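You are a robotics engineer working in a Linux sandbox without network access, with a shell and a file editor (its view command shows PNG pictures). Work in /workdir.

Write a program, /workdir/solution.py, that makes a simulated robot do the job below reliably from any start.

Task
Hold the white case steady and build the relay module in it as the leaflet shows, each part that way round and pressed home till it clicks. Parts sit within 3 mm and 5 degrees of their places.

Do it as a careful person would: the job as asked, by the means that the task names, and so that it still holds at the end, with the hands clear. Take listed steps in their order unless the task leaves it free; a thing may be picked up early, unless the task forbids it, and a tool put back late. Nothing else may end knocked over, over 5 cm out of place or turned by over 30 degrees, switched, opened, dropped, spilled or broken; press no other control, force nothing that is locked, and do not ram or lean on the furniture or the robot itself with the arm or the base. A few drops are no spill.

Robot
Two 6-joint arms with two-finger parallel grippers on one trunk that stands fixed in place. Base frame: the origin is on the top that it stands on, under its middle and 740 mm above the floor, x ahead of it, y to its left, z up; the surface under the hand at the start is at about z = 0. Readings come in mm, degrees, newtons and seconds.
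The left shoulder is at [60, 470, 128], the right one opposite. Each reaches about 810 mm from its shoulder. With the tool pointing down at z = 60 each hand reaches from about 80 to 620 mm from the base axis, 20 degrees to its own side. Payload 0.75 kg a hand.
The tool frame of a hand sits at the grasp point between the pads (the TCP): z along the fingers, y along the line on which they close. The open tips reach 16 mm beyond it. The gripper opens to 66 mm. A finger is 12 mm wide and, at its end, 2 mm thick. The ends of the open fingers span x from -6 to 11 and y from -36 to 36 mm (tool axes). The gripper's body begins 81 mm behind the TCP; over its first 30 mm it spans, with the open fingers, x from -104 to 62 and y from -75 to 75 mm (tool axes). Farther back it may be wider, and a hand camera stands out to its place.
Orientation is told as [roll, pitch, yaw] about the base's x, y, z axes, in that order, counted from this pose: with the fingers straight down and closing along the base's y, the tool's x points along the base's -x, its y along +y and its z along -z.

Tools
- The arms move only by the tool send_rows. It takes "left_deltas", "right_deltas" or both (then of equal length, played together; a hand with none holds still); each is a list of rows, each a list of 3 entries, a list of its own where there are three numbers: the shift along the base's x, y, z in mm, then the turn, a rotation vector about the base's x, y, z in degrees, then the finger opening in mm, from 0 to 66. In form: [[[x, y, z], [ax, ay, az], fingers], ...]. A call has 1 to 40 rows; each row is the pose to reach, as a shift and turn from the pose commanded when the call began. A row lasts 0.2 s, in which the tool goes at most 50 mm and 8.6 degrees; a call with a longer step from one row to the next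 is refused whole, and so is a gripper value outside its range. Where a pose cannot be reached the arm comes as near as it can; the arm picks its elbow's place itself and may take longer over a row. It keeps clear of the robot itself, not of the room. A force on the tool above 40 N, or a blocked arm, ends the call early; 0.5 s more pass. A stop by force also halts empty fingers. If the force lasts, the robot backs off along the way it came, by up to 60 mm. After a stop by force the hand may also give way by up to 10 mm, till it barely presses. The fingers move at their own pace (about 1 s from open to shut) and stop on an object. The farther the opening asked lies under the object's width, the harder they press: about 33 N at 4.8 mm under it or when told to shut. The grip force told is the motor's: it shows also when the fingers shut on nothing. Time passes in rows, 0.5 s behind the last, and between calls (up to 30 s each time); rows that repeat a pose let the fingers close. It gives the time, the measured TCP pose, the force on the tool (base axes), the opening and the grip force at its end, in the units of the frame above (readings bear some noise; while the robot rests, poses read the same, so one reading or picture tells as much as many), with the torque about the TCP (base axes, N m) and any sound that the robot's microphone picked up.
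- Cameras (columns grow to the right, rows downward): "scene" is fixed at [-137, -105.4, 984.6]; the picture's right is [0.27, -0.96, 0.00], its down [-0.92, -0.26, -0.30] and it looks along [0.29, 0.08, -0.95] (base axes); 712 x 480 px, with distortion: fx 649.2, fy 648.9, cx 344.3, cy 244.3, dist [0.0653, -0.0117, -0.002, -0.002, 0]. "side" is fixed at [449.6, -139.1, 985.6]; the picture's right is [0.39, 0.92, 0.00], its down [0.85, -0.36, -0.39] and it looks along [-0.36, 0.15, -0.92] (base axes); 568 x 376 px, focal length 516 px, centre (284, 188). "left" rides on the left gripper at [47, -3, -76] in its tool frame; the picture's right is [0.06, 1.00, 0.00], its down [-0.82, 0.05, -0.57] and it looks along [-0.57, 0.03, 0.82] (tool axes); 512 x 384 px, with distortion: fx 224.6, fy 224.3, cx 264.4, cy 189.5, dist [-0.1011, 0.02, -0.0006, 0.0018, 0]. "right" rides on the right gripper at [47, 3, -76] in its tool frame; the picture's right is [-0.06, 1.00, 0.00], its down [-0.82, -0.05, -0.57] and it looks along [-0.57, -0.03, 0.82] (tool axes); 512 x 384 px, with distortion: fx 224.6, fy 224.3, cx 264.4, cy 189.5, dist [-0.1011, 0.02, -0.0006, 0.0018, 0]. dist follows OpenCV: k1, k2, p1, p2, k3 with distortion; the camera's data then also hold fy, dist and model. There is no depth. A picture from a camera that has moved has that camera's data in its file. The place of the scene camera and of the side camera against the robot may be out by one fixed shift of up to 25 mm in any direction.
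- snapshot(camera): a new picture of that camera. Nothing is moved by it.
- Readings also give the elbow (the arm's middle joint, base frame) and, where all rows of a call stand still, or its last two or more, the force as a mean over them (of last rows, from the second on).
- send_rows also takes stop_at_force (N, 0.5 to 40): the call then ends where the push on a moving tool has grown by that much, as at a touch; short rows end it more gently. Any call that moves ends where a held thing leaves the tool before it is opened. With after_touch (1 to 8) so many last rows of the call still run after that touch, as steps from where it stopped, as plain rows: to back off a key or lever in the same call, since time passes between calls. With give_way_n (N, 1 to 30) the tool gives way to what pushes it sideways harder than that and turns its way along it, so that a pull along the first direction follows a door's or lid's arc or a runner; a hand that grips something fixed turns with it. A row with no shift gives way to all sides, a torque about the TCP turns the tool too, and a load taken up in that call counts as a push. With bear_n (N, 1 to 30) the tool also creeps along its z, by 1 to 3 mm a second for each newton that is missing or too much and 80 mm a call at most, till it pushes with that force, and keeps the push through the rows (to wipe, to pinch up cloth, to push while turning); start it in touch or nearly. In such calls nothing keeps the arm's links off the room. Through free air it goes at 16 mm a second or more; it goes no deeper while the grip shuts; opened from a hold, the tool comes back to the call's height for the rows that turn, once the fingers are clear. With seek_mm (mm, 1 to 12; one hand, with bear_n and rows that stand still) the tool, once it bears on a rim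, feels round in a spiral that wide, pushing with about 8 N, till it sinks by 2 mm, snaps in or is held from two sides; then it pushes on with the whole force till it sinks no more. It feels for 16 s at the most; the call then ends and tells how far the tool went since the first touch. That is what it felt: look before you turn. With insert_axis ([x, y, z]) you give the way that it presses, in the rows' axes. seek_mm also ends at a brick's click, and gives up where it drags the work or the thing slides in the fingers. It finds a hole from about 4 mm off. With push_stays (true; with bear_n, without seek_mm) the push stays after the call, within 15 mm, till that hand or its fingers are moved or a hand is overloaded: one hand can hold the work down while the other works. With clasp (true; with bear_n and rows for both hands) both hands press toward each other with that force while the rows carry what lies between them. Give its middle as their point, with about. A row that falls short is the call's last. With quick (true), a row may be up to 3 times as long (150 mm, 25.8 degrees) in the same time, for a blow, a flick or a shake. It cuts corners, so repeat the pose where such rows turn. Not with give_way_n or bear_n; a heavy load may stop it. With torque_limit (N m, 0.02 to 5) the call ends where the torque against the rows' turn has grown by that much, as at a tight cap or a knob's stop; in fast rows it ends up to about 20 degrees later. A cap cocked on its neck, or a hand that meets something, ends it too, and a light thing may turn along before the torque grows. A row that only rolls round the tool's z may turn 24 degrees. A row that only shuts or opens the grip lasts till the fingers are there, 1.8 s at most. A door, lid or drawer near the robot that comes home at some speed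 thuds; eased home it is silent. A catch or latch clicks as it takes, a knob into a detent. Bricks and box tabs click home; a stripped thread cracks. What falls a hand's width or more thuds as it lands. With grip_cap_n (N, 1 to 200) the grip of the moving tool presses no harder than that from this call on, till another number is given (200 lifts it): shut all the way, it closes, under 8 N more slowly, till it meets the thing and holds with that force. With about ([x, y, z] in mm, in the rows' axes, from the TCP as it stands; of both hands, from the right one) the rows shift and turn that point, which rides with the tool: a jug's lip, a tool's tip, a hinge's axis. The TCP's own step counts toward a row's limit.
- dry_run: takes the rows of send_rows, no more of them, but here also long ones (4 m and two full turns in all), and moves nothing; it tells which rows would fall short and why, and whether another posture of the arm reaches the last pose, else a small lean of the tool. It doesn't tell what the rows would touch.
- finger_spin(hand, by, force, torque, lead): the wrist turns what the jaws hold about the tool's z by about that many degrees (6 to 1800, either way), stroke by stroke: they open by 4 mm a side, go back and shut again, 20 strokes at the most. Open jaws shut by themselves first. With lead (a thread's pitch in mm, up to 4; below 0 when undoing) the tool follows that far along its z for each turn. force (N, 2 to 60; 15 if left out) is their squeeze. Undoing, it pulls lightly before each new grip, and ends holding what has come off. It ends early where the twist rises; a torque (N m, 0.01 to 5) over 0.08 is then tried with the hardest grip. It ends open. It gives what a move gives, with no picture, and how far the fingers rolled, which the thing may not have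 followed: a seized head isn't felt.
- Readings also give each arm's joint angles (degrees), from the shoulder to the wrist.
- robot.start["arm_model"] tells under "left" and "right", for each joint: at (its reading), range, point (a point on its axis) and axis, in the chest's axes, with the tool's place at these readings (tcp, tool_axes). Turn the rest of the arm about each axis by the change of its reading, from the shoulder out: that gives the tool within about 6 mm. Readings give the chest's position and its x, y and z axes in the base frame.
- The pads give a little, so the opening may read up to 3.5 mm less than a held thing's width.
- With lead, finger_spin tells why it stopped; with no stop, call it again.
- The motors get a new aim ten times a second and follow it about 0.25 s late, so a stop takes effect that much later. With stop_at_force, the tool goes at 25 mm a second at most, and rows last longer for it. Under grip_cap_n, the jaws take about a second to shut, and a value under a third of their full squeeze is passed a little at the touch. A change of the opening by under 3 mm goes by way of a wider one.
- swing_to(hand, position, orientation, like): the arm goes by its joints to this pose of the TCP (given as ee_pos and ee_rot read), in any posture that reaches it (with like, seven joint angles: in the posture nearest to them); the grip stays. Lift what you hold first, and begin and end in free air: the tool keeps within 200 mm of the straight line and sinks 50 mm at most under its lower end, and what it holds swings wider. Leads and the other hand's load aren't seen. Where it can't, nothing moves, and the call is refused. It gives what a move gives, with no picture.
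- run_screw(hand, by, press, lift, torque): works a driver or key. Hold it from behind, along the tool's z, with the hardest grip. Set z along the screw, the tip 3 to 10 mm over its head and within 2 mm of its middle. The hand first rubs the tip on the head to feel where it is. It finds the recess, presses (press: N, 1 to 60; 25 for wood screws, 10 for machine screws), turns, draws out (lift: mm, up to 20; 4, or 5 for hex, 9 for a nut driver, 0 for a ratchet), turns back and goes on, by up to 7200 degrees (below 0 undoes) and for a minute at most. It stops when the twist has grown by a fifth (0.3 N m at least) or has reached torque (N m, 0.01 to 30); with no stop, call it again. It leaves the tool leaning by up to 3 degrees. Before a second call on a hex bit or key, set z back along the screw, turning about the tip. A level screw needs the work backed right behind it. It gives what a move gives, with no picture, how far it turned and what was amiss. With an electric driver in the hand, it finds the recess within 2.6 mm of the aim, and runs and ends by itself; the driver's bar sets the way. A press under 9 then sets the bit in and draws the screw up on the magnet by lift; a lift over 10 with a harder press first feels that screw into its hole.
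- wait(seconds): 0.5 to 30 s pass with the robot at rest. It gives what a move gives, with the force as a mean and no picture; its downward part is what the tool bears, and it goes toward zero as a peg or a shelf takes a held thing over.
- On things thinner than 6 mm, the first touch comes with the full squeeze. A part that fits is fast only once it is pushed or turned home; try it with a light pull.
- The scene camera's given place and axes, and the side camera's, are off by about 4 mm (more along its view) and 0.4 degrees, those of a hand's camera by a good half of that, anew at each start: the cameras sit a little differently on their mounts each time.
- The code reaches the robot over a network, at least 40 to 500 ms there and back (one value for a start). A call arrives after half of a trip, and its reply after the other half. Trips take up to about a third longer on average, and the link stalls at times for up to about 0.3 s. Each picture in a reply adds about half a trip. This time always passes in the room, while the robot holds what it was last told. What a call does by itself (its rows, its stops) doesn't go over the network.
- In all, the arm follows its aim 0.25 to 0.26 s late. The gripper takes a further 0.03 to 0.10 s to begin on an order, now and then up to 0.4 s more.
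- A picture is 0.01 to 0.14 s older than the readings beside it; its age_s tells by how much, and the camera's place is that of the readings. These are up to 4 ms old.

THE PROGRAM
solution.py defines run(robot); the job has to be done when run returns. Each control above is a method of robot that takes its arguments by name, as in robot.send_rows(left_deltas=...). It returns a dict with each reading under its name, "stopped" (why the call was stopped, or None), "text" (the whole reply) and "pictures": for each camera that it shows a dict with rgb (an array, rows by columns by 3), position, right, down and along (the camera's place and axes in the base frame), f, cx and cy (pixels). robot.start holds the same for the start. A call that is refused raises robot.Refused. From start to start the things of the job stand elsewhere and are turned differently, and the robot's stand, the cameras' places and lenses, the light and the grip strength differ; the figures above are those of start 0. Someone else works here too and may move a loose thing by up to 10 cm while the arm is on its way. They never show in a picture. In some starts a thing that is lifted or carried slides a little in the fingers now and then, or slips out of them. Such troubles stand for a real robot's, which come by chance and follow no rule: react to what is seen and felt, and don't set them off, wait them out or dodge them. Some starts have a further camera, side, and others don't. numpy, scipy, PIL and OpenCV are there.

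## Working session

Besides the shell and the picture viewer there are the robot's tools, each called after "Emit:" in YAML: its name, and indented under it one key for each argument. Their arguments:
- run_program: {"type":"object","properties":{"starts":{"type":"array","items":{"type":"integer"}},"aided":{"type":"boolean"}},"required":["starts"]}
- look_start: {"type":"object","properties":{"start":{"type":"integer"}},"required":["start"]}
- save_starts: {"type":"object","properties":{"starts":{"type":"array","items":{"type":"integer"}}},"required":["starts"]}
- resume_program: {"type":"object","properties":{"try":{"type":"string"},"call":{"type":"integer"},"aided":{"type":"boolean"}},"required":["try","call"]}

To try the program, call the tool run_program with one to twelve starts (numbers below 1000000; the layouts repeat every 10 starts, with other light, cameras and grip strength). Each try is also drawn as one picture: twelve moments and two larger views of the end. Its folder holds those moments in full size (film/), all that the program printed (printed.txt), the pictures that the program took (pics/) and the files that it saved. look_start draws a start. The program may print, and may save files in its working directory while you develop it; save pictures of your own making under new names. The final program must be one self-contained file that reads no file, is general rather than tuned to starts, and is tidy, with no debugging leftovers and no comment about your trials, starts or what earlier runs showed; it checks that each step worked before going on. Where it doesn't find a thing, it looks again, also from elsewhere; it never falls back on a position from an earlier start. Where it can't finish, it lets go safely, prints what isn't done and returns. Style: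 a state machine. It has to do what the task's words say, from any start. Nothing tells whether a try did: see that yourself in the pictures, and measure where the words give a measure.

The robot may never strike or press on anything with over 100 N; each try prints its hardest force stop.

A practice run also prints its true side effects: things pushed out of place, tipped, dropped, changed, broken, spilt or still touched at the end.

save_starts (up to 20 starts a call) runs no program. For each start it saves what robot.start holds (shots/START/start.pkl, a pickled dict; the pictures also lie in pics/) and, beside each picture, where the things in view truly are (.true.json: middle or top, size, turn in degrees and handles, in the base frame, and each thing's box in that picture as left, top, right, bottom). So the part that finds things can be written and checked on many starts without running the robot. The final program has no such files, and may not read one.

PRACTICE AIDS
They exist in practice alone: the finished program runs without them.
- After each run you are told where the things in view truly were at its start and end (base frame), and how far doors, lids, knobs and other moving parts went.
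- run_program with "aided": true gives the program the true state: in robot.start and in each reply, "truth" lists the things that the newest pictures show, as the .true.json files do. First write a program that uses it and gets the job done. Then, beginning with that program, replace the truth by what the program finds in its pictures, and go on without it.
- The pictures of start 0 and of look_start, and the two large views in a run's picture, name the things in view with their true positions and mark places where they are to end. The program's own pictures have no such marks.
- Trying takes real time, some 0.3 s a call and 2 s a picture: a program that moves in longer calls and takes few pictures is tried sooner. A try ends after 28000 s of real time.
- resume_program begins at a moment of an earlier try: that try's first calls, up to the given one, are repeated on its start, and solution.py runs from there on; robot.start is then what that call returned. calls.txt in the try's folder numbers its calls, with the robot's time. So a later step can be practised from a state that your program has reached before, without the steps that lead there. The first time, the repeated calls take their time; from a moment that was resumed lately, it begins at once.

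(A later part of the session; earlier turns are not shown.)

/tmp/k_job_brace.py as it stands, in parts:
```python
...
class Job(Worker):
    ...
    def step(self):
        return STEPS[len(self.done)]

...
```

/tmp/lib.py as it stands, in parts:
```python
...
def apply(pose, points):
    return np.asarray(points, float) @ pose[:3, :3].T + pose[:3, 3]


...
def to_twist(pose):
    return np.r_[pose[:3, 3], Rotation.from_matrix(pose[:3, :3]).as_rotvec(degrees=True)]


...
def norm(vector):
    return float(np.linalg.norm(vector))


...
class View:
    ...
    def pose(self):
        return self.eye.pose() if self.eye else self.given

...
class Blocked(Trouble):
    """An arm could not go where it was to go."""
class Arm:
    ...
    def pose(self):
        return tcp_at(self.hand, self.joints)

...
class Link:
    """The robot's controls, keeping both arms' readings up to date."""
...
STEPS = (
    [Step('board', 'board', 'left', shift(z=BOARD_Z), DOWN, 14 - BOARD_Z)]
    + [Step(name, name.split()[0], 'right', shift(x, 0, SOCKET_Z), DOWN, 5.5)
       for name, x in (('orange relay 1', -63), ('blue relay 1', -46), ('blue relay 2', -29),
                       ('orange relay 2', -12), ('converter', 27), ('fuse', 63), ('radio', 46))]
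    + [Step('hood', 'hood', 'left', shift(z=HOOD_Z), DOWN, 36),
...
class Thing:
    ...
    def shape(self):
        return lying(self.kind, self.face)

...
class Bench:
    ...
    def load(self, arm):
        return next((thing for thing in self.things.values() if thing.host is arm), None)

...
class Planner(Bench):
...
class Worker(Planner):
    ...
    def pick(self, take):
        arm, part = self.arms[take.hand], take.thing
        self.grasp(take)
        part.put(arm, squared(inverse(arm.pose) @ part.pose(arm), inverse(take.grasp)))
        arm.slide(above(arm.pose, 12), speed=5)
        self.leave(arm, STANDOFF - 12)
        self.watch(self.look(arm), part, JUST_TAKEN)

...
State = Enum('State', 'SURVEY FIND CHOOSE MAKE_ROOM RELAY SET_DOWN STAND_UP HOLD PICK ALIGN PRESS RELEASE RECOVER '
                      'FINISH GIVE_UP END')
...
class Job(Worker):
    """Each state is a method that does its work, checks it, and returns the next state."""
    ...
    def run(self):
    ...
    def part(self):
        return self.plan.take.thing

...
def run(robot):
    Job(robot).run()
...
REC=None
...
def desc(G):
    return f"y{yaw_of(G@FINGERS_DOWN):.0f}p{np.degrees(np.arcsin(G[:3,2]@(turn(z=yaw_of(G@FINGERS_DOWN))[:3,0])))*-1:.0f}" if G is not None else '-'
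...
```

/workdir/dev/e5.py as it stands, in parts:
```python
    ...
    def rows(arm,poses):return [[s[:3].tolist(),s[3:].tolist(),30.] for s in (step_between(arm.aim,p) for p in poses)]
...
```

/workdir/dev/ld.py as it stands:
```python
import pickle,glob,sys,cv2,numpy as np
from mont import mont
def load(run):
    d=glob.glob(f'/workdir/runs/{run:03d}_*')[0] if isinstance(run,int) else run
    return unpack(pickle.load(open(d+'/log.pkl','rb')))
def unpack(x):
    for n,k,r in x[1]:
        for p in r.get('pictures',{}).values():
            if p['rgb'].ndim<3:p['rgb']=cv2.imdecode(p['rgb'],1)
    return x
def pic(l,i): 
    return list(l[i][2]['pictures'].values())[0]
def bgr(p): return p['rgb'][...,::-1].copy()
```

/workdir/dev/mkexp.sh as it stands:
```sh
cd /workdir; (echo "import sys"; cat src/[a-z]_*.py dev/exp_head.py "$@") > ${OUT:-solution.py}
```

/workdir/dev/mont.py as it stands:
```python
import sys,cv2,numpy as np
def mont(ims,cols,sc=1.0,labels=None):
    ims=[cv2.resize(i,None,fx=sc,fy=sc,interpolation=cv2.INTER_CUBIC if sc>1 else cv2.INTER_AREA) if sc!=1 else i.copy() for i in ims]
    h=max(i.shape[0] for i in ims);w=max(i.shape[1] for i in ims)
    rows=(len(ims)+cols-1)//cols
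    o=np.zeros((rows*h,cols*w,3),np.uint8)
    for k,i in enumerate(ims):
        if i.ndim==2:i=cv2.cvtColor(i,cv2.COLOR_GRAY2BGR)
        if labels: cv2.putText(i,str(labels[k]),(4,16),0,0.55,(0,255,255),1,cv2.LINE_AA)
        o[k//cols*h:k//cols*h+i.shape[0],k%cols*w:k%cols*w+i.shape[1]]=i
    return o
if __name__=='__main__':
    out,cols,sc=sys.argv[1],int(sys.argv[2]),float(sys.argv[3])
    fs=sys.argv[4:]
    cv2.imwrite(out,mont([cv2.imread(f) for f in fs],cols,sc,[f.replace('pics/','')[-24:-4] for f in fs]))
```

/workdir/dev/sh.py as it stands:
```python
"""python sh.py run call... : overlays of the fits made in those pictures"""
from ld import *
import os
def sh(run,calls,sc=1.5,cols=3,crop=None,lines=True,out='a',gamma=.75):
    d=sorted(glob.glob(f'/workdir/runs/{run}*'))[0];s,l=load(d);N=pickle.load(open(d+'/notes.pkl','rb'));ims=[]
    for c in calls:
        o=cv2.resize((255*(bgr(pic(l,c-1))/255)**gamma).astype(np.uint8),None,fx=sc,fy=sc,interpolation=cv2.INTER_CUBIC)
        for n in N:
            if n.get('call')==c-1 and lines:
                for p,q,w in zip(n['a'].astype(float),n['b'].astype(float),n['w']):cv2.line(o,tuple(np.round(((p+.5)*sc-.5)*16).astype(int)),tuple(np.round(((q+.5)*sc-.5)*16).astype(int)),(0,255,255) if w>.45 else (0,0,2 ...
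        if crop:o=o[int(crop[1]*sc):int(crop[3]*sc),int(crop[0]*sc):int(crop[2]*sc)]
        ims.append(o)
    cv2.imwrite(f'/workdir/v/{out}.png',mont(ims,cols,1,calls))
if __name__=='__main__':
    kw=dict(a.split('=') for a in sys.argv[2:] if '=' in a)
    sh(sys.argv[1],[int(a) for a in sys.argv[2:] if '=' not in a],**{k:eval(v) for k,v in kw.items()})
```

```bash
cd /workdir; cat src/f_arm.py; cat dev/plan_test.py; grep -h -B3 -A6 "left the\|slipped" runs/043_start66/trace.txt | head -40
```

```text
# ----------------------------------------------------------------------------
# Moving: each joint sticks until its aim is beyond a band round where it stands.
# ----------------------------------------------------------------------------

USUAL_DROOP = np.array([0, -0.5, 0.2, 0, 0, 0])
STIFFNESS = np.array([2.7, 4.6, 4.8, 1.1, 2.5, 0.28])  # N m a degree
NO_FORCE = np.zeros(3)
BORNE = 15.0  # N upward: more than the joints' friction can feign


def bend(hand, joints, force, point=None):
    """How far the joints give under a force at the pads, or at a point of what they hold."""
    pose = tcp_at(hand, joints)
    lever = ((pose @ PAD)[:3, 3] if point is None else point) - pose[:3, 3]
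    return jacobian(hand, joints).T @ np.r_[np.degrees(force), np.cross(lever, force)] / 1000 / STIFFNESS


class Trouble(Exception):
    """A step did not go as it should."""


class Blocked(Trouble):
    """An arm could not go where it was to go."""


class Arm:
    """One arm. Its joints and pose are what it reads, put right by the joints' offsets; its aim is as sent."""

    def __init__(self, hand, link):
        self.hand, self.link = hand, link
        self.opening, self.offsets, self.droop = OPEN, np.zeros(6), USUAL_DROOP
        self.given_mount = self.mount = None
        self.read(link.reply)
        self.aim, self.adrift = self.read_pose, True

    @property
    def joints(self):
        return self.reading + self.offsets

    @property
    def pose(self):
        return tcp_at(self.hand, self.joints)

    def read(self, reply):
        pose = shift(*reply[self.hand + '_ee_pos'])
        pose[:3, :3] = Rotation.from_euler('xyz', reply[self.hand + '_ee_rot'], degrees=True).as_matrix()
        self.reading = np.delete(np.array(reply[self.hand + '_joint angles'], float), 2)
        self.read_pose = pose @ FINGERS_DOWN
        rates, error = jacobian(self.hand, self.reading), step_between(tcp_at(self.hand, self.reading), self.read_pose)
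        self.reading += np.linalg.solve(rates.T @ rates + 2 * np.eye(6), rates.T @ error)
        self.gap = reply[self.hand + '_opening']
        self.force = np.array(reply.get(self.hand + '_mean force', reply[self.hand + '_contact_force']))

    def solve(self, pose):
        return joints_for(self.hand, pose, self.reading)

    def band(self):
        """Half the friction band of each joint; the shoulder's grows with the arm's reach."""
        _, fore, wrist, _ = links(self.hand, self.joints)
        reach = sum(norm((frame[:3, 3] - shoulder(self.hand))[:2]) for frame in (fore, wrist)) / 600
        return np.array([0.12, 0.42 + 0.5 * reach, 0.34, 0.12, 0.12, 0.1])

    def lead(self):
        """How far each joint's aim is ahead of it."""
        aimed = self.solve(self.aim)
        return self.droop.copy() if aimed is None else wrapped(aimed - self.reading)

    def play(self, poses, opening=None, free=True, heading=None, **options):
        """Sends the aim through poses, one a row."""
        if opening is not None:
            self.opening = float(np.clip(opening, 0, OPEN))
        before = self.reading
        reply = self.link.send({self: poses}, **options)
        if 'out of reach' in reply['text']:
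            self.aim = tcp_at(self.hand, self.reading + self.droop)
        elif free and not reply['stopped']:
            lead, band, moved = self.lead(), self.band(), self.reading - before
            sliding = np.sign(moved if heading is None else heading) * (np.abs(moved) > 0.25)
            self.droop = np.where(sliding, lead - sliding * band, np.clip(self.droop, lead - band, lead + band))
        return reply

    def grip(self, opening, **options):
        return self.play([self.aim], opening, free=False, **options)

    def aim_at(self, aim, speed=8.0, rest=0, **options):
        """Takes the aim to a pose in short, even rows."""
        step = step_between(self.aim, aim)
        count = min(int(np.ceil(max(norm(step[:3]) / speed, norm(step[3:]) / 3, 1))), 36)
        rows = [stepped(self.aim, step * k / count) for k in range(1, count + 1)]
        return self.play(rows + [aim] * rest, **options)

    def aim_for(self, goal, slack=0.0):
        """The aim that just draws the arm to the goal.

        Wrist joints that are within slack degrees stay, and the stiffer joints make up for them.
        """
        wanted = self.solve(goal)
        if wanted is None:
            raise Blocked(f'the {self.hand} arm cannot reach its goal')
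        error = wrapped(wanted - self.joints)
        stays = (np.abs(error) < slack) & (np.arange(6) >= 3)
        if stays.any():
            rates = jacobian(self.hand, self.joints)[:3]
            error[:3] += np.linalg.solve(rates[:, :3], rates[:, stays] @ error[stays])
        pull = np.clip(error / [0.02, 0.1, 0.04, 0.1, 0.1, 0.1], -1, 1)
        lead = np.where(stays, self.lead(), error + self.droop + pull * self.band())
        return tcp_at(self.hand, self.reading + lead)

    def relax(self):
        """Takes any push off the hand."""
        aim = self.aim_for(self.pose)
        if norm(step_between(self.aim, aim)) > 1:
            self.aim_at(aim, free=False)

    def aim_to_push(self, goal, force):
        """The aim that draws the arm to the goal and there makes its pads push with a force."""
        joints = self.line(goal)[-1]
        onward = np.linalg.solve(jacobian(self.hand, joints), np.r_[unit(force), 0, 0, 0])
        leads = self.droop + self.band() * np.clip(onward / 0.03, -1, 1) + bend(self.hand, joints, force)
        return tcp_at(self.hand, joints - self.offsets + leads)

    def aim_to_stand(self, joints, force=NO_FORCE, point=None):
        """The aim that keeps the arm in a posture while it pushes with a force."""
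        return tcp_at(self.hand, joints - self.offsets + self.droop + bend(self.hand, joints, force, point))

    def may_reach(self, pose, opening):
        """Asks the robot, which keeps its hands off its own body by a margin, whether a pose is allowed."""
        joints = joints_for(self.hand, pose)
        step = step_between(self.aim, pose if joints is None else tcp_at(self.hand, joints - self.offsets))
        reply = self.link.call('dry_run', **{self.hand + '_deltas': [[step[:3].tolist(), step[3:].tolist(), opening]]})
        return 'no clear posture' not in reply['text']

    def settle(self, goal, tolerance=0.5, axis=(0, 0, 1), tries=5):
        """Brings the arm to a goal nearby, unless it comes down on something; along the axis it may be farther off."""
        for _ in range(tries):
            error = step_between(self.pose, goal)
            along = error[:3] @ axis
            off = max(norm(error[:3] - along * np.array(axis)), abs(along) / 2.5, norm(error[3:]) / 2.5)
            if off < tolerance or self.force[2] > BORNE:
                break
            self.check(self.aim_at(self.aim_for(goal, slack=0.5), rest=1))

    def check(self, reply):
        if reply['stopped'] or 'out of reach' in reply['text']:
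            raise Blocked(f'the {self.hand} arm was held up: {reply["stopped"] or "out of reach"}')
        return reply

    def line(self, goal):
        """Postures along a straight way of the TCP."""
        step = step_between(self.pose, goal)
        count = int(max(norm(step[:3]) / 3, norm(step[3:]), 1)) + 1
        path = [self.joints]
        for share in np.arange(1, count + 1) / count:
            path.append(joints_for(self.hand, stepped(self.pose, step * share), path[-1]))
            if path[-1] is None:
                raise Blocked(f'the {self.hand} arm cannot reach its goal')

    def swing(self, joints):
        """Goes to a posture nearby by the joints; this also makes the aim known exactly."""
        aimed = joints - self.offsets + USUAL_DROOP
        pose = tcp_at(self.hand, aimed)
        angles = Rotation.from_matrix((pose @ FINGERS_DOWN)[:3, :3]).as_euler('xyz', degrees=True)
        reply = self.link.call('swing_to', hand=self.hand, position=pose[:3, 3].tolist(), orientation=angles.tolist(),
                               like=np.insert(aimed, 2, 0).tolist())
        self.adrift = 'is now the measured' in reply['text']
        self.aim, self.droop = self.read_pose if self.adrift else pose, USUAL_DROOP
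        self.check(reply)

    def travel(self, path, opening=None):
        """Runs along a path; where the wrist lies straight, poses do not tell its posture, so there it swings."""
        straight = np.abs(path[:, 4]) < 10
        straight[0] |= self.adrift
        while straight.any() and not straight[straight.argmax():].all():
            first = straight.argmax()
            last = first + straight[first:].argmin()
            if first > 1:
                self.follow(path[:first], opening)
            self.swing(path[last])
            path, straight = np.r_[[self.joints], path[last:]], np.r_[False, straight[last:]]
        self.follow(path, opening)

    def follow(self, path, opening=None, speed=30.0, **options):
        """Runs along closely spaced postures, easing in and out."""
        heading = np.gradient(path, axis=0)
        pulls = np.clip(heading / (0.05 * np.abs(heading).max() + 1e-9), -1, 1)
        aims = tcp_at(self.hand, path - self.offsets + self.droop + self.band() * pulls)
        ending = np.trunc(pulls[-8:].mean(axis=0) * 1.1)
        steps = [step_between(a, b) for a, b in zip([self.aim, *aims], aims)]
        cost = np.cumsum([max(norm(s[:3]) / speed, norm(s[3:]) / 6.0, 1e-6) for s in steps])
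        rows, done = [], 0.0
        while done < cost[-1] - 1e-6:
            done = min(done + min(1.0, 0.4 + 0.6 * done, 0.2 + 0.5 * (cost[-1] - done)), cost[-1])
            k = min(np.searchsorted(cost, done), len(aims) - 1)
            before = cost[k - 1] if k else 0.0
            rows.append(stepped(aims[k - 1] if k else self.aim, steps[k] * (done - before) / (cost[k] - before)))
        while len(rows) > 40:
            self.check(self.play(rows[:40], opening, free=False))
            rows = rows[40:]
        return self.check(self.play(rows, opening, heading=ending, **options))

    def slide(self, goal, opening=None, speed=14.0, **options):
        return self.follow(self.line(goal), opening, speed, **options)

    def rise(self, height):
        """Goes straight up, as far as the arm reaches."""
        for share in (1, 0.7, 0.4) if height > 5 else ():
            goal = shift(z=share * height) @ self.pose
            if reachable(self.hand, goal, self.joints) is not None:
                return self.slide(goal)


class Link:
    """The robot's controls, keeping both arms' readings up to date."""

    def __init__(self, robot):
        self.robot, self.reply = robot, robot.start
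        self.arms = {hand: Arm(hand, self) for hand in HANDS}
        self.fixed_cameras = [camera for camera in ('scene', 'side') if camera in robot.start['pictures']]
        self.clicks = self.pops = 0

    def send(self, aims, **options):
        """Sends the aims of one arm or both through poses, one a row."""
        for arm, poses in aims.items():
            steps = [step_between(arm.aim, pose) for pose in poses]
            options[arm.hand + '_deltas'] = [[s[:3].tolist(), s[3:].tolist(), arm.opening] for s in steps]
        reply = self.call('send_rows', **options)
        for arm, poses in aims.items():
            arm.aim = poses[-1]
            if 'is now the measured' in reply['text']:
                arm.aim, arm.droop, arm.adrift = arm.read_pose, USUAL_DROOP, True
            arm.adrift |= 'out of reach' in reply['text']
        return reply

    def ramp(self, aims, speed=5.0, rest=1):
        """Takes the aims of both arms to poses nearby, in step."""
        steps = {arm: step_between(arm.aim, aim) for arm, aim in aims.items()}
        count = int(np.clip(max(max(norm(s[:3]) / speed, norm(s[3:]) / 3) for s in steps.values()) + 1, 1, 36))
        shares = np.minimum(np.arange(1, count + rest + 1) / count, 1)
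        return self.send({arm: [stepped(arm.aim, step * share) for share in shares] for arm, step in steps.items()})

    def call(self, control, **arguments):
        try:
            reply = getattr(self.robot, control)(**arguments)
        except self.robot.Refused as refusal:
            raise Trouble(f'{control} was refused: {refusal}')
        if 'left_ee_pos' in reply:
            self.reply = reply
            for arm in self.arms.values():
                arm.read(reply)
        heard = str(reply.get('heard'))
        self.clicks += heard.count('snap') + heard.count('click')
        self.pops += heard.count('pop')
        return reply
exec(open('plan_lib.py').read())
def may(arm,pose,op):
    B=placed(pose,hand_balls(op));a=np.linalg.norm(B[:,:2]-shoulder(arm.hand)[:2],axis=1)-104;b=B[:,2]-79
    return (np.hypot(np.maximum(a,0),np.maximum(b,0))-B[:,3]).min()>10 and ball_gaps(B,POST_BALLS[:2]).min()>12
Arm.may_reach=may;Job.clear_hands=lambda j:setattr(j,"hold",None)
for st in eval(sys.argv[1]):
    job=mk(st);out=[];t0=time.time();job.berth=job.case.pose().copy()
    while len(job.done)<14:
        try:s=Job.__dict__['on_choose'].__closure__[0].cell_contents(job)
        except Trouble as t:out.append(str(t));break
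        if s is State.MAKE_ROOM:out.append(f'ROOM{job.target[1].thing.name[:4]} {step_between(job.berth if job.target[1].thing is job.case else job.target[1].thing.place,job.target[0])[[0,1,5]].round()} {job.target[1].hand} {job.target[1].score:.0f}');job.target[1].thing.place=job.target[0];job.slides+=1;job.hold=None
        elif s is State.RELAY:p,h,pl=job.target;out.append(f'R{"h" if h else to_twist(pl)[[0,1,5]].round()}{p.score:.0f}');p.thing.put(h,pl);job.relays+=1;job.hold=None
        else:
            P=job.plan;out.append((f'{job.step.name[:3]} {P.score:.0f}' if job.step.kind in('plug','board','hood') or P.score<9 else '')+(f'[{desc(P.take.grasp)} {desc(P.hold.grasp)} e{reachable(P.take.hand,job.case.pose()@job.step.home@P.take.grasp)[2]:.0f}]' if job.step.is_sideways else '')+('' if P.hold is job.hold else 'H'));job.hold=P.hold;job.part.put(job.case,job.step.home);job.done[job.step.name]=job.part;job.link.clicks+=1;job.pops_before[job.step.name]=0;job.slides=job.relays=0
    print(st,' '.join(out),f'{time.time()-t0:.0f}s',flush=True)
   see 376 display sup 0.87 n 127 [-0.3 -0.1  0.9 -0.   0.1  0. ] tilt 1.2 z 5.9
   see 381 display sup 0.94 n 117 [ 0.1 -0.  -0.2 -0.1  0.6  0.1] tilt 1.1 z 53.8
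CK 381 (381) ALIGN display 852s
  ! 382 ['stopped in row 9 (right hand): the held thing left the tool; the commanded pose is now the measured one']
ALIGN: the right arm was held up: stopped in row 9 (right hand): the held thing left the tool; the commanded pose is now the measured one
CK 382 (382) RECOVER display 856s
  offset 383 40.0 [150.1 -21.3   0. ] [ -0.2   0.  -10.5] F [4.4 8.1 1. ] case [182.9  33.5  -1.2] -65.8 [-0.1  0.8  0.6]
CK 394 (394) CHOOSE display 880s
  plan 16 take 16 display y0p-0 hold 16 y0p-50 x (-89.3, 0)
CK 394 (394) FIND display 880s
   rate 395 scene display q 0.10 sup 0.13 at [-76. -70.   1.] -77 tilt 0.3
```

```bash
cd /workdir; cat > dev/e31.py <<'E'
DROP={}
_send=Link.call
JOB=[None]
def call(link,control,**a):
    job=JOB[0]
    if control=='send_rows' and job and job.state is State.ALIGN and job.step.name in DROP:
        hand,d=job.step.hand,DROP[job.step.name];rows=a.get(hand+'_deltas');arm=link.arms[hand]
        if rows and job.load(arm):
            far=[k for k,x in enumerate(rows) if norm(x[0])>d]
            if far:
                a[hand+'_deltas']=rows=rows[:far[0]+4]
                for x in rows[far[0]:]:x[2]=66.
                del DROP[job.step.name];_send(link,control,**a)
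                _send(link,'send_rows',**{hand+'_deltas':[[[0,0,0],[0,0,0],0]]})
                arm.aim=arm.read_pose;arm.adrift=True;arm.opening=0.
                raise Blocked('dropped')
            DROP[job.step.name]=max(d-norm(rows[-1][0]),10)
    return _send(link,control,**a)
Link.call=call
_hunt=Bench.hunt
def hunt(job,parts,point):
    _hunt(job,parts,point);p=parts[0]
    T=[(t['name'][-8:],np.round(t['centre']),t['tilt'],t['foot_top_z']) for t in REC.log[-1][2].get('truth',[]) if p.kind in t['name'] and norm(np.array(t['centre'][:2])-point)<150]
    print('hunt',len(REC.log),p.name,point,None if p.place is None else (p.face,p.host and p.host.name,apply(p.pose(),p.shape.middle)),T)
Bench.hunt=hunt
_right=Planner.righting
def righting(job,part):
    t0=time.time();pick,place=_right(job,part);print('righting',part.name,part.face,pick.hand,f'{pick.score:.0f}',desc(pick.grasp),to_twist(place),f'{time.time()-t0:.0f}s');return pick,place
Planner.righting=righting
def drops(r):
    rng=np.random.default_rng(int(r.start['left_ee_pos'][0]*10))
    for k in [rng.choice([1,2,3,4]),*rng.choice([5,6,7,9],2,replace=False),rng.choice([10,11,12,13])]:DROP[STEPS[k].name]=rng.uniform(20,130)
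    print(DROP)
def main(r):
    job=JOB[0]=Job(r);drops(r);job.run()
E
OUT=/tmp/lib.py sh dev/mkexp.sh; cd dev; timeout 500 python plan_test.py "[0,1,7]"; cd ..; sh dev/mkexp.sh dev/e31.py
```

```text
0 boa 7H H       hoo 14H H ROOMcase [  9. -16. -10.] right 16 fro 8[y90p-6 y0p-54 e73]H Rh16 fro 9[y90p-24 y180p-45 e70]H Rh16 bac 7[y90p-12 y180p-45 e75]H ROOMcase [  0. -33. -10.] right 16 ROOMplug [-38.  53.   0.] right 15 bac 8[y-90p-0 y0p-54 e58]H 19s
1 boa 5H H       hoo 11H H ROOMcase [ 68.   0. -10.] left 15 Rh16 fro 6[y-90p24 y0p-45 e55]H Rh16 fro 7[y90p-6 y180p-54 e85]H Rh16 bac 9[y-90p-0 y180p-54 e67]H bac 5[y90p-18 y0p-45 e55]H 10s
7 ROOMcase [  0.   0. -10.] left 16 boa 8H H       hoo 15H H ROOMcase [  0. -50. -10.] right 16 fro 6[y90p-24 y0p-45 e52]H ROOMplug [ 18. -62.   0.] right 5 Rh16 fro 13[y90p-6 y180p-54 e85]H Rh16 bac 6[y-90p-0 y180p-54 e57]H bac 15[y90p-18 y0p-45 e70]H 11s
```

Emit:
run_program:
  starts: [72,73,75,78]

```text
start 72: the program ran to its end; ended at 513 s after 231 calls; force stops 0; side effects: none; picture: runs/051_start72/film.png
truly, at the start (base frame, mm): white module case middle [181.0, 22.0, 7.0], turned -56.0 degrees; green relay board middle [48.0, 278.0, 28.0], turned -118.0 degrees; orange relay middle [315.0, -244.0, 21.0], turned -125.0 degrees; blue relay middle [261.0, -323.0, 21.0], turned -125.0 degrees; blue relay middle [288.0, -283.0, 21.0], turned -125.0 degrees; orange relay middle [233.0, -362.0, 21.0], turned -125.0 degrees; silver converter module middle [243.0, -243.0, 20.0], turned -125.0 degrees; red radio module middle [268.0, -206.0, 22.0], turned -125.0 degrees; yellow fuse middle [222.0, -274.0, 19.0], turned -125.0 degrees; grey module hood middle [224.0, 274.0, 24.0], turned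 -69.0 degrees; black display middle [187.0, -323.0, 15.0], turned -125.0 degrees; green terminal plug middle [102.0, -156.0, 7.0], turned -121.0 degrees; green terminal plug middle [33.0, -155.0, 7.0], turned -121.0 degrees; green terminal plug middle [66.0, -216.0, 7.0], turned 101.0 degrees; green terminal plug middle [56.0, -278.0, 7.0], turned 55.0 degrees; leaflet middle [465.0, 107.0, 133.0], turned -106.0 degrees
truly, at the end (base frame, mm): white module case middle [187.0, 23.0, 7.0], turned -55.0 degrees; green relay board middle [187.0, 23.0, 24.0], turned -55.0 degrees; orange relay middle [151.0, 75.0, 28.0], turned -56.0 degrees; blue relay middle [279.0, -255.0, 28.0], turned -118.0 degrees; blue relay middle [160.0, 61.0, 28.0], turned -55.0 degrees; orange relay middle [231.0, -362.0, 21.0], turned -125.0 degrees; silver converter module middle [242.0, -242.0, 20.0], turned -125.0 degrees; red radio module middle [268.0, -207.0, 22.0], turned -125.0 degrees; yellow fuse middle [220.0, -273.0, 19.0], turned -125.0 degrees; grey module hood middle [224.0, 274.0, 24.0], turned -69.0 degrees; black display middle [186.0, -322.0, 15.0], turned -125.0 degrees; green terminal plug middle [102.0, -156.0, 7.0], turned -121.0 degrees; green terminal plug middle [33.0, -155.0, 7.0], turned -121.0 degrees; green terminal plug middle [66.0, -216.0, 7.0], turned 101.0 degrees; green terminal plug middle [56.0, -278.0, 7.0], turned 55.0 degrees; parts holder middle [250.0, -287.0, 6.0], turned -125.0 degrees
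{'blue relay 2': 106.11545642432314, 'display': 69.78466423572246, 'fuse': 36.476942515336745, 'back left plug': 62.170921018700064}
ALIGN: dropped
hunt 162 blue relay 2 [ 281.2 -252. ] (0, 'tray', array([ 272.1, -254.8,   29.6])) []
CHOOSE: there is no room to put the blue relay 2 in
CHOOSE: there is no room to put the blue relay 2 in
CHOOSE: there is no room to put the blue relay 2 in
CHOOSE: there is no room to put the blue relay 2 in
CHOOSE: there is no room to put the blue relay 2 in
CHOOSE: there is no room to put the blue relay 2 in
CHOOSE: there is no room to put the blue relay 2 in
CHOOSE: there is no room to put the blue relay 2 in
CHOOSE: there is no room to put the blue relay 2 in
CHOOSE: there is no room to put the blue relay 2 in
Not done: blue relay 2, orange relay 2, converter, fuse, radio, hood, display, front left plug, front right plug, back right plug, back left plug
real 525s cpu 117s

start 73: the program ran to its end; ended at 2834 s after 1882 calls; force stops 0; side effects: none; picture: runs/051_start73/film.png
truly, at the start (base frame, mm): white module case middle [194.0, 22.0, 7.0], turned -101.0 degrees; green relay board middle [45.0, 249.0, 28.0], turned -95.0 degrees; orange relay middle [246.0, -148.0, 21.0], turned -68.0 degrees; blue relay middle [282.0, -238.0, 21.0], turned -68.0 degrees; blue relay middle [264.0, -193.0, 21.0], turned -68.0 degrees; orange relay middle [300.0, -282.0, 21.0], turned -68.0 degrees; silver converter module middle [205.0, -208.0, 20.0], turned -68.0 degrees; red radio module middle [189.0, -167.0, 22.0], turned -68.0 degrees; yellow fuse middle [220.0, -243.0, 19.0], turned -68.0 degrees; grey module hood middle [197.0, 290.0, 24.0], turned -122.0 degrees; black display middle [242.0, -299.0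, 15.0], turned -68.0 degrees; green terminal plug middle [96.0, -48.0, 7.0], turned -71.0 degrees; green terminal plug middle [64.0, -191.0, 7.0], turned -108.0 degrees; green terminal plug middle [26.0, -252.0, 7.0], turned 74.0 degrees; green terminal plug middle [122.0, -367.0, 7.0], turned 80.0 degrees; leaflet middle [491.0, 94.0, 133.0], turned -93.0 degrees
truly, at the end (base frame, mm): white module case middle [189.0, 24.0, 7.0], turned -108.0 degrees; green relay board middle [189.0, 24.0, 24.0], turned -108.0 degrees; grey module hood middle [189.0, 24.0, 34.0], turned -108.0 degrees; black display middle [178.0, -10.0, 61.0], turned -108.0 degrees; green terminal plug middle [223.0, -25.0, 22.0], turned 71.0 degrees; green terminal plug middle [153.0, 73.0, 21.0], turned -110.0 degrees; green terminal plug middle [132.0, 4.0, 22.0], turned -107.0 degrees; green terminal plug middle [115.0, -379.0, 7.0], turned 107.0 degrees; parts holder middle [249.0, -225.0, 6.0], turned -69.0 degrees; plate rest middle [45.0, 249.0, 6.0], turned -95.0 degrees; leaflet middle [491.0, 94.0, 133.0], turned -93.0 degrees; carton of rail clips middle [570.0, 455.0, 28.0], turned -86.0 degrees; carton of type plates middle [580.0, -395.0, 25.0], turned -95.0 degrees
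{'orange relay 1': 20.290366846320396, 'display': 44.74925503538307, 'fuse': 55.156882390286945, 'front left plug': 70.22880575259578}
ALIGN: dropped
hunt 128 orange relay 1 [ 259.2 -137.2] (0, 'tray', array([ 255.9, -136.9,   29.3])) []
ALIGN: dropped
hunt 308 fuse [ 242.  -214.8] (2, 'tray', array([ 225. , -226.7,   21.8])) []
righting fuse 2 right 16 y180p-0 [ 140. -230.    0.    0.    0.  -57.] 1s
hunt 337 fuse [ 141.2 -230. ] (1, None, array([ 139.7, -229.1,    6. ])) []
righting fuse 1 right 16 y180p-50 [ 143.4 -235.    13.8  -43.5  -82.2  -43.5] 2s
hunt 375 fuse [ 141.2 -229.2] (0, None, array([ 138.3, -228.5,   13.8])) []
ALIGN: dropped
hunt 535 display [ 271.7 -274. ] (0, 'tray', array([ 249.4, -287.8,   24.5])) []
ALIGN: dropped
hunt 711 plug 1 [  70.8 -191.2] (0, None, array([  77.1, -186.3,    6.4])) []
MAKE_ROOM: the plug 4 is not where it was
CHOOSE: there is no room to put the back left plug in
FIND: the plug 4 is nowhere to be seen
FIND: the plug 4 is nowhere to be seen
FIND: the plug 4 is nowhere to be seen
FIND: the plug 4 is nowhere to be seen
FIND: the plug 4 is nowhere to be seen
CHOOSE: there is no room to put the back left plug in
FIND: the plug 4 is nowhere to be seen
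FIND: the plug 4 is nowhere to be seen
FIND: the plug 4 is nowhere to be seen
Not done: back left plug
real 2743s cpu 566s

start 75: the program ran to its end; ended at 2023 s after 1041 calls; force stops 0; side effects: none; picture: runs/051_start75/film.png
truly, at the start (base frame, mm): white module case middle [142.0, 18.0, 7.0], turned -109.0 degrees; green relay board middle [17.0, 268.0, 28.0], turned -78.0 degrees; orange relay middle [209.0, -173.0, 21.0], turned -99.0 degrees; blue relay middle [195.0, -268.0, 21.0], turned -99.0 degrees; blue relay middle [202.0, -220.0, 21.0], turned -99.0 degrees; orange relay middle [187.0, -315.0, 21.0], turned -99.0 degrees; silver converter module middle [144.0, -203.0, 20.0], turned -99.0 degrees; red radio module middle [151.0, -160.0, 22.0], turned -99.0 degrees; yellow fuse middle [138.0, -241.0, 19.0], turned -99.0 degrees; grey module hood middle [150.0, 275.0, 24.0], turned -103.0 degrees; black display middle [129.0, -300.0, 15.0], turned -99.0 degrees; green terminal plug middle [-26.0, -162.0, 7.0], turned -80.0 degrees; green terminal plug middle [17.0, -161.0, 7.0], turned -89.0 degrees; green terminal plug middle [-23.0, -214.0, 7.0], turned 75.0 degrees; green terminal plug middle [25.0, -211.0, 7.0], turned 109.0 degrees; carton of rail clips middle [520.0, 455.0, 28.0], turned -86.0 degrees
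truly, at the end (base frame, mm): white module case middle [155.0, 47.0, 7.0], turned -111.0 degrees; green relay board middle [155.0, 47.0, 24.0], turned -111.0 degrees; grey module hood middle [155.0, 47.0, 34.0], turned -111.0 degrees; black display middle [142.0, 14.0, 61.0], turned -111.0 degrees; green terminal plug middle [124.0, 98.0, 22.0], turned -111.0 degrees; green terminal plug middle [98.0, 31.0, 22.0], turned -111.0 degrees; green terminal plug middle [187.0, -4.0, 22.0], turned 69.0 degrees; green terminal plug middle [212.0, 63.0, 22.0], turned 69.0 degrees; parts holder middle [171.0, -241.0, 6.0], turned -99.0 degrees; leaflet middle [388.0, 60.0, 133.0], turned -82.0 degrees; plate rest middle [17.0, 268.0, 6.0], turned -78.0 degrees; carton of type plates middle [530.0, -395.0, 25.0], turned -95.0 degrees
{'orange relay 1': 127.48626598736912, 'fuse': 74.79367127293982, 'display': 74.85983499649194, 'front left plug': 31.636713057908345}
ALIGN: dropped
hunt 116 orange relay 1 [ 200.  -132.4] (2, None, array([ 200.7, -123.2,    6.3])) []
righting orange relay 1 2 right 16 y180p-0 [ 290.  -230.     0.    -0.    -0.  -103.4] 1s
hunt 142 orange relay 1 [ 287.6 -230.8] (1, None, array([ 290.3, -230.1,    6.2])) []
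righting orange relay 1 1 right 16 y0p40 [ 291.9 -235.9   15.7  -55.8  -76.9  -55.8] 0s
hunt 168 orange relay 1 [ 291.2 -228.4] (0, None, array([ 291.1, -226.8,   15.8])) []
ALIGN: the case is not where it was
ALIGN: dropped
hunt 385 fuse [ 140.8 -206.4] (1, 'tray', array([ 131. , -212. ,   23.5])) []
righting fuse 1 right 16 y0p-0 [  40.  -280.     0.     0.     0.    69.2] 1s
hunt 413 fuse [  39.2 -276.4] (2, None, array([  38.8, -280.4,    6. ])) []
righting fuse 2 right 11 y0p36 [  46.  -279.6   13.8    2.9  -90.     2.9] 0s
hunt 439 fuse [  31.6 -285.2] (0, None, array([  35.2, -279.2,   13.8])) []
ALIGN: dropped
hunt 625 display [ 151.4 -247.8] (0, 'tray', array([ 143. , -255.7,   25.2])) []
ALIGN: dropped
hunt 757 plug 1 [202.  46.] (0, 'hood', array([181.4,  44.9,  65.5])) []
The module is built.
real 2155s cpu 308s

start 78: the program ran to its end; ended at 909 s after 432 calls; force stops 0; side effects: none; picture: runs/051_start78/film.png
truly, at the start (base frame, mm): white module case middle [174.0, -5.0, 7.0], turned -90.0 degrees; green relay board middle [61.0, 297.0, 28.0], turned -71.0 degrees; orange relay middle [262.0, -177.0, 21.0], turned -87.0 degrees; blue relay middle [268.0, -272.0, 21.0], turned -87.0 degrees; blue relay middle [265.0, -224.0, 21.0], turned -87.0 degrees; orange relay middle [271.0, -320.0, 21.0], turned -87.0 degrees; silver converter module middle [204.0, -220.0, 20.0], turned -87.0 degrees; red radio module middle [202.0, -176.0, 22.0], turned -87.0 degrees; yellow fuse middle [207.0, -258.0, 19.0], turned -87.0 degrees; grey module hood middle [193.0, 270.0, 24.0], turned -103.0 degrees; black display middle [210.0, -318.0, 15.0], turned -87.0 degrees; green terminal plug middle [-9.0, -127.0, 7.0], turned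 -65.0 degrees; green terminal plug middle [79.0, -178.0, 7.0], turned -126.0 degrees; green terminal plug middle [18.0, -224.0, 7.0], turned 79.0 degrees; green terminal plug middle [4.0, -292.0, 7.0], turned 78.0 degrees; leaflet middle [486.0, 7.0, 133.0], turned -79.0 degrees
truly, at the end (base frame, mm): white module case middle [182.0, -7.0, 7.0], turned -92.0 degrees; green relay board middle [182.0, -7.0, 24.0], turned -92.0 degrees; orange relay middle [183.0, 56.0, 28.0], turned -92.0 degrees; blue relay middle [183.0, 22.0, 28.0], turned -93.0 degrees; blue relay middle [183.0, 39.0, 28.0], turned -91.0 degrees; orange relay middle [182.0, 5.0, 28.0], turned -92.0 degrees; silver converter module middle [181.0, -34.0, 28.0], turned -92.0 degrees; red radio module middle [194.0, -100.0, 20.0], turned 178.0 degrees; yellow fuse middle [180.0, -70.0, 26.0], turned -91.0 degrees; grey module hood middle [193.0, 270.0, 24.0], turned -103.0 degrees; black display middle [209.0, -320.0, 15.0], turned -87.0 degrees; green terminal plug middle [-9.0, -127.0, 7.0], turned -65.0 degrees; green terminal plug middle [79.0, -178.0, 7.0], turned -126.0 degrees; green terminal plug middle [18.0, -224.0, 7.0], turned 79.0 degrees; green terminal plug middle [4.0, -292.0, 7.0], turned 78.0 degrees; parts holder middle [238.0, -252.0, 6.0], turned -87.0 degrees
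{'blue relay 2': 79.50267959733878, 'radio': 106.29743478214375, 'converter': 109.65955390509981, 'back right plug': 40.695476133528274}
ALIGN: the board has slid in the fingers
ALIGN: dropped
hunt 190 blue relay 2 [ 272.8 -225.2] (0, 'tray', array([ 267.9, -228.9,   26.3])) []
ALIGN: dropped
hunt 278 converter [ 204.8 -134.8] (0, None, array([ 201.4, -132. ,   14.3])) []
PICK: the converter is not where it was
hunt 304 converter [ 202.4 -134.8] (0, None, array([ 201.6, -132. ,   14.3])) []
ALIGN: dropped
hunt 393 radio [ 186. -104.] (1, None, array([184. , -96.3,   5.9])) []
STAND_UP: there is no room to stand the radio up
STAND_UP: there is no room to stand the radio up
STAND_UP: there is no room to stand the radio up
STAND_UP: there is no room to stand the radio up
STAND_UP: there is no room to stand the radio up
STAND_UP: there is no room to stand the radio up
STAND_UP: there is no room to stand the radio up
STAND_UP: there is no room to stand the radio up
STAND_UP: there is no room to stand the radio up
STAND_UP: there is no room to stand the radio up
Not done: radio, hood, display, front left plug, front right plug, back right plug, back left plug
real 952s cpu 175s
```

```bash
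cd /workdir; grep -n "MAKE_ROOM\|CK.*FIND\|CK.*RELAY" runs/051_start73/trace.txt | tail -30; awk '/CK [0-9]+ .*MAKE_ROOM back left/{f=1} f{print; n++} n>75{exit}' runs/051_start73/trace.txt | cut -c1-220
```

```text
2:CK 6 (6) FIND board 5s
231:CK 24 (24) MAKE_ROOM board 150s
277:CK 120 (120) FIND orange relay 1 274s
500:CK 300 (300) FIND fuse 614s
584:CK 328 (328) FIND fuse 665s
677:CK 366 (366) FIND fuse 723s
850:CK 527 (527) FIND display 1016s
984:CK 610 (610) MAKE_ROOM front left plug 1130s
1052:CK 703 (703) FIND front left plug 1217s
1312:CK 892 (892) RELAY front right plug 1448s
1386:CK 981 (981) MAKE_ROOM back right plug 1563s
1456:CK 1064 (1064) RELAY back right plug 1594s
1539:CK 1165 (1165) MAKE_ROOM back left plug 1707s
1553:MAKE_ROOM: the plug 4 is not where it was
1556:CK 1180 (1180) FIND back left plug 1718s
1730:CK 1288 (1288) FIND back left plug 1779s
1833:CK 1352 (1352) FIND back left plug 1898s
1958:CK 1413 (1413) FIND back left plug 2001s
2022:CK 1472 (1472) FIND back left plug 2107s
2137:CK 1533 (1533) FIND back left plug 2223s
2236:CK 1592 (1592) FIND back left plug 2334s
2395:CK 1701 (1701) FIND back left plug 2395s
2507:CK 1760 (1760) FIND back left plug 2505s
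2593:CK 1821 (1821) FIND back left plug 2625s
CK 1165 (1165) MAKE_ROOM back left plug 1707s
   rate 1167 right plug 4 q 0.56 sup 0.77 at [ 125. -369.    3.] 78 tilt 0.9
   rate 1167 right plug 4 q 0.30 sup 0.44 at [ 127. -366.   11.] 170 tilt 1.3
   rate 1167 right plug 4 q 0.35 sup 0.53 at [ 125. -369.    2.] -102 tilt 1.1
   rate 1167 right plug 4 q 0.24 sup 0.42 at [ 127. -368.   -0.] -11 tilt 0.2
   rate 1167 right plug 4 q 0.56 sup 0.80 at [ 125. -369.    3.] 81 tilt 0.7
   rate 1167 right plug 4 q 0.33 sup 0.48 at [ 127. -366.   12.] 172 tilt 1.1
   rate 1167 right plug 4 q 0.33 sup 0.52 at [ 125. -369.    2.] -100 tilt 1.0
   rate 1167 right plug 4 q 0.23 sup 0.43 at [ 127. -372.  -12.] -8 tilt 0.3
   rate 1167 right plug 4 q 0.28 sup 0.43 at [ 125. -366.    4.] 102 tilt 0.4
   rate 1167 right plug 4 q 0.25 sup 0.37 at [ 127. -369.    7.] -170 tilt 0.9
   rate 1167 right plug 4 q 0.24 sup 0.37 at [ 126. -366.    3.] -78 tilt 0.3
   rate 1167 right plug 4 q 0.18 sup 0.35 at [ 129. -367.   -1.] 11 tilt 0.7
   see 1169 plug 4 sup 0.82 n 70 [ 0.5  0.1 -0.7 -0.6 -0.5 -0.5] tilt 0.3 z 2.2
MAKE_ROOM: the plug 4 is not where it was
CK 1174 (1174) RECOVER back left plug 1715s
CK 1180 (1180) CHOOSE back left plug 1718s
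CK 1180 (1180) FIND back left plug 1718s
   rate 1183 scene plug 4 q 0.22 sup 0.43 at [236. -29.  -1.] -69 tilt 0.1
   rate 1183 scene plug 4 q 0.18 sup 0.30 at [236. -29.   0.] 21 tilt 0.0
   rate 1183 scene plug 4 q 0.14 sup 0.25 at [236. -29.   0.] 111 tilt 0.0
   rate 1183 scene plug 4 q 0.23 sup 0.39 at [236. -29.   0.] -159 tilt 0.0
   rate 1183 scene plug 4 q 0.23 sup 0.44 at [236. -29.  -0.] -69 tilt 0.0
   rate 1183 scene plug 4 q 0.16 sup 0.27 at [237. -29.   0.] 21 tilt 0.0
   rate 1183 scene plug 4 q 0.14 sup 0.24 at [237. -29.   0.] 111 tilt 0.0
   rate 1183 scene plug 4 q 0.35 sup 0.58 at [ 125. -379.   -0.] -64 tilt 0.1
   rate 1183 scene plug 4 q 0.46 sup 0.75 at [ 123. -380.    0.] 26 tilt 0.0
   rate 1183 scene plug 4 q 0.38 sup 0.67 at [ 121. -382.    2.] 116 tilt 0.2
   rate 1183 scene plug 4 q 0.52 sup 0.81 at [ 123. -381.    1.] -154 tilt 0.2
   rate 1183 scene plug 4 q 0.32 sup 0.57 at [ 122. -381.   -1.] -65 tilt 0.2
   rate 1183 scene plug 4 q 0.46 sup 0.75 at [ 123. -381.   -1.] 25 tilt 0.1
   rate 1183 scene plug 4 q 0.39 sup 0.67 at [ 121. -382.    1.] 115 tilt 0.1
   rate 1183 scene plug 4 q 0.34 sup 0.58 at [156.  73.   0.] 123 tilt 0.1
   rate 1183 scene plug 4 q 0.32 sup 0.58 at [155.  71.  -1.] -146 tilt 0.2
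   rate 1183 scene plug 4 q 0.28 sup 0.51 at [158.  70.  -0.] -56 tilt 0.1
   rate 1183 scene plug 4 q 0.34 sup 0.60 at [155.  71.  -0.] 34 tilt 0.2
   rate 1183 side plug 4 q 0.00 sup 0.00 at [264.  -3.   0.] 123 tilt 0.0
   rate 1183 side plug 4 q 0.00 sup 0.00 at [202. 113.   0.] -73 tilt 0.0
   rate 1185 right plug 4 q 0.38 sup 0.63 at [ 121. -379.   -5.] 7 tilt 0.2
   rate 1185 right plug 4 q 0.33 sup 0.60 at [ 117. -381.    1.] 98 tilt 0.7
   rate 1185 right plug 4 q 0.37 sup 0.60 at [ 122. -379.   -4.] -173 tilt 0.7
   rate 1185 right plug 4 q 0.25 sup 0.52 at [ 118. -381.   -0.] -83 tilt 0.3
   rate 1187 right plug 4 q 0.44 sup 0.65 at [ 120. -381.   -2.] -175 tilt 0.2
   rate 1187 right plug 4 q 0.34 sup 0.54 at [ 123. -380.    2.] -83 tilt 0.6
   rate 1187 right plug 4 q 0.40 sup 0.63 at [ 119. -381.   -4.] 6 tilt 0.4
   rate 1187 right plug 4 q 0.33 sup 0.55 at [ 117. -380.    3.] 96 tilt 0.4
   rate 1187 right plug 4 q 0.27 sup 0.46 at [ 117. -380.    4.] 85 tilt 0.2
   rate 1187 right plug 4 q 0.34 sup 0.54 at [ 121. -380.   -0.] 175 tilt 0.1
   rate 1187 right plug 4 q 0.28 sup 0.47 at [ 120. -383.   -1.] -95 tilt 0.1
   rate 1187 right plug 4 q 0.34 sup 0.55 at [ 119. -381.   -1.] -4 tilt 0.2
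   rate 1187 right plug 4 q 0.28 sup 0.47 at [ 120. -382.   -1.] -95 tilt 0.2
   rate 1187 right plug 4 q 0.31 sup 0.52 at [ 119. -380.   -1.] -4 tilt 0.1
   rate 1187 right plug 4 q 0.26 sup 0.43 at [ 119. -381.    0.] 86 tilt 0.2
   rate 1189 left plug 4 q 0.21 sup 0.44 at [241. -42.  -6.] 23 tilt 0.1
   rate 1189 left plug 4 q 0.23 sup 0.44 at [239. -42.  -2.] 113 tilt 0.1
   rate 1189 left plug 4 q 0.17 sup 0.33 at [240. -42.  -0.] -157 tilt 0.0
   rate 1189 left plug 4 q 0.19 sup 0.65 at [237. -43.  -3.] -67 tilt 0.2
   rate 1189 left plug 4 q 0.00 sup 0.00 at [238. -41.  -2.] -157 tilt 0.1
   rate 1189 left plug 4 q 0.00 sup 0.00 at [237. -42.  -3.] -67 tilt 0.3
   rate 1189 left plug 4 q 0.00 sup 0.00 at [239. -41.  -4.] 23 tilt 0.4
   rate 1189 left plug 4 q 0.25 sup 0.46 at [135.  -5.   0.] 13 tilt 0.1
   rate 1189 left plug 4 q 0.25 sup 0.59 at [136.  -3.  -2.] 103 tilt 0.0
   rate 1189 left plug 4 q 0.27 sup 0.56 at [138.  -6.  -0.] -167 tilt 0.1
   rate 1189 left plug 4 q 0.21 sup 0.43 at [135.  -5.   0.] -77 tilt 0.0
   rate 1189 left plug 4 q 0.21 sup 0.44 at [138.  -6.  -0.] -77 tilt 0.0
   rate 1189 left plug 4 q 0.31 sup 0.69 at [138.  -5.  -0.] 13 tilt 0.1
   rate 1189 left plug 4 q 0.00 sup 0.00 at [138.  -6.   0.] 103 tilt 0.0
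   rate 1189 left plug 4 q 0.28 sup 0.55 at [136.  -6.   0.] -171 tilt 0.1
   rate 1189 left plug 4 q 0.00 sup 0.00 at [138.  -5.  -1.] -82 tilt 0.3
   rate 1189 left plug 4 q 0.30 sup 0.58 at [135.  -6.   1.] 9 tilt 0.1
   rate 1189 left plug 4 q 0.00 sup 0.00 at [136.  -6.   0.] 99 tilt 0.0
   rate 1189 left plug 4 q 0.23 sup 0.56 at [136.  -4.  -2.] 99 tilt 0.1
   rate 1189 left plug 4 q 0.26 sup 0.52 at [136.  -6.  -0.] -171 tilt 0.1
   rate 1189 left plug 4 q 0.25 sup 0.53 at [138.  -5.  -1.] -82 tilt 0.2
   rate 1191 left plug 4 q 0.09 sup 0.20 at [162.  76.  -1.] -67 tilt 0.2
   rate 1191 left plug 4 q 0.24 sup 0.36 at [236. -35.  -4.] -72 tilt 0.1
```

```bash
cd /workdir/dev; timeout 100 python sh.py 051_start73 1167 1169 1183 1185 1187 sc=1.3 cols=3 lines=False; timeout 100 python - <<'E'
from ld import *
import glob
s,l=load(glob.glob('/workdir/runs/051_start73')[0])
for i in range(1165,1181):
    n,k,r=l[i];print(i+1,n,r.get('right_ee_pos'),r.get('right_ee_rot'),r.get('right_opening'),r.get('right_contact_force'),r.get('stopped'),[x for x in r['text'].split('\n') if 'reach' in x])
E
```

```text
1166 send_rows [134.1, -334.2, 77.8] [4.5, 24.2, 59.7] 65.9 [1.0, 0.4, 3.9] None []
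1167 snapshot None None None None None []
1168 send_rows [125.7, -347.5, 40.0] [4.8, 24.4, 61.9] 46.0 [0.9, -0.1, 4.6] None []
1169 snapshot None None None None None []
1170 send_rows [125.5, -349.2, 21.7] [4.1, 24.0, 61.3] 46.0 [0.3, -0.3, 4.5] None []
1171 send_rows [125.5, -349.3, 21.2] [4.1, 24.0, 61.2] 0.0 [-0.9, -0.4, 2.4] None []
1172 send_rows [125.7, -348.9, 21.0] [4.0, 24.0, 60.9] 0.0 [0.3, 2.5, -1.3] None []
1173 send_rows [125.6, -348.8, 21.0] [4.0, 23.9, 60.9] 46.0 [2.6, 1.5, -1.2] None []
1174 send_rows [125.4, -347.6, 70.5] [4.2, 23.2, 61.1] 46.0 [-0.8, 0.4, -6.0] None []
1175 wait [125.7, -347.3, 70.9] [4.2, 23.1, 61.1] 46.0 [-0.4, 1.3, -5.4] None []
1176 send_rows [125.8, -347.2, 71.0] [4.2, 23.0, 61.1] 46.0 [-1.1, 0.9, -5.4] None []
1177 send_rows [125.7, -347.2, 71.1] [4.2, 23.0, 61.1] 46.0 [1.2, 1.7, -5.4] None []
1178 send_rows [125.9, -347.2, 71.2] [4.3, 23.0, 61.2] 46.0 [-0.1, 0.2, -1.4] None []
1179 send_rows [125.8, -347.2, 71.2] [4.4, 23.0, 61.2] 59.8 [0.7, 1.9, -1.3] None []
1180 send_rows [125.2, -347.5, 120.3] [4.7, 23.0, 61.8] 59.8 [1.9, -0.1, -5.1] None []
1181 send_rows [220.9, -287.0, 232.9] [3.3, 0.3, 47.7] 65.9 [-2.9, -3.0, -4.0] None []
```

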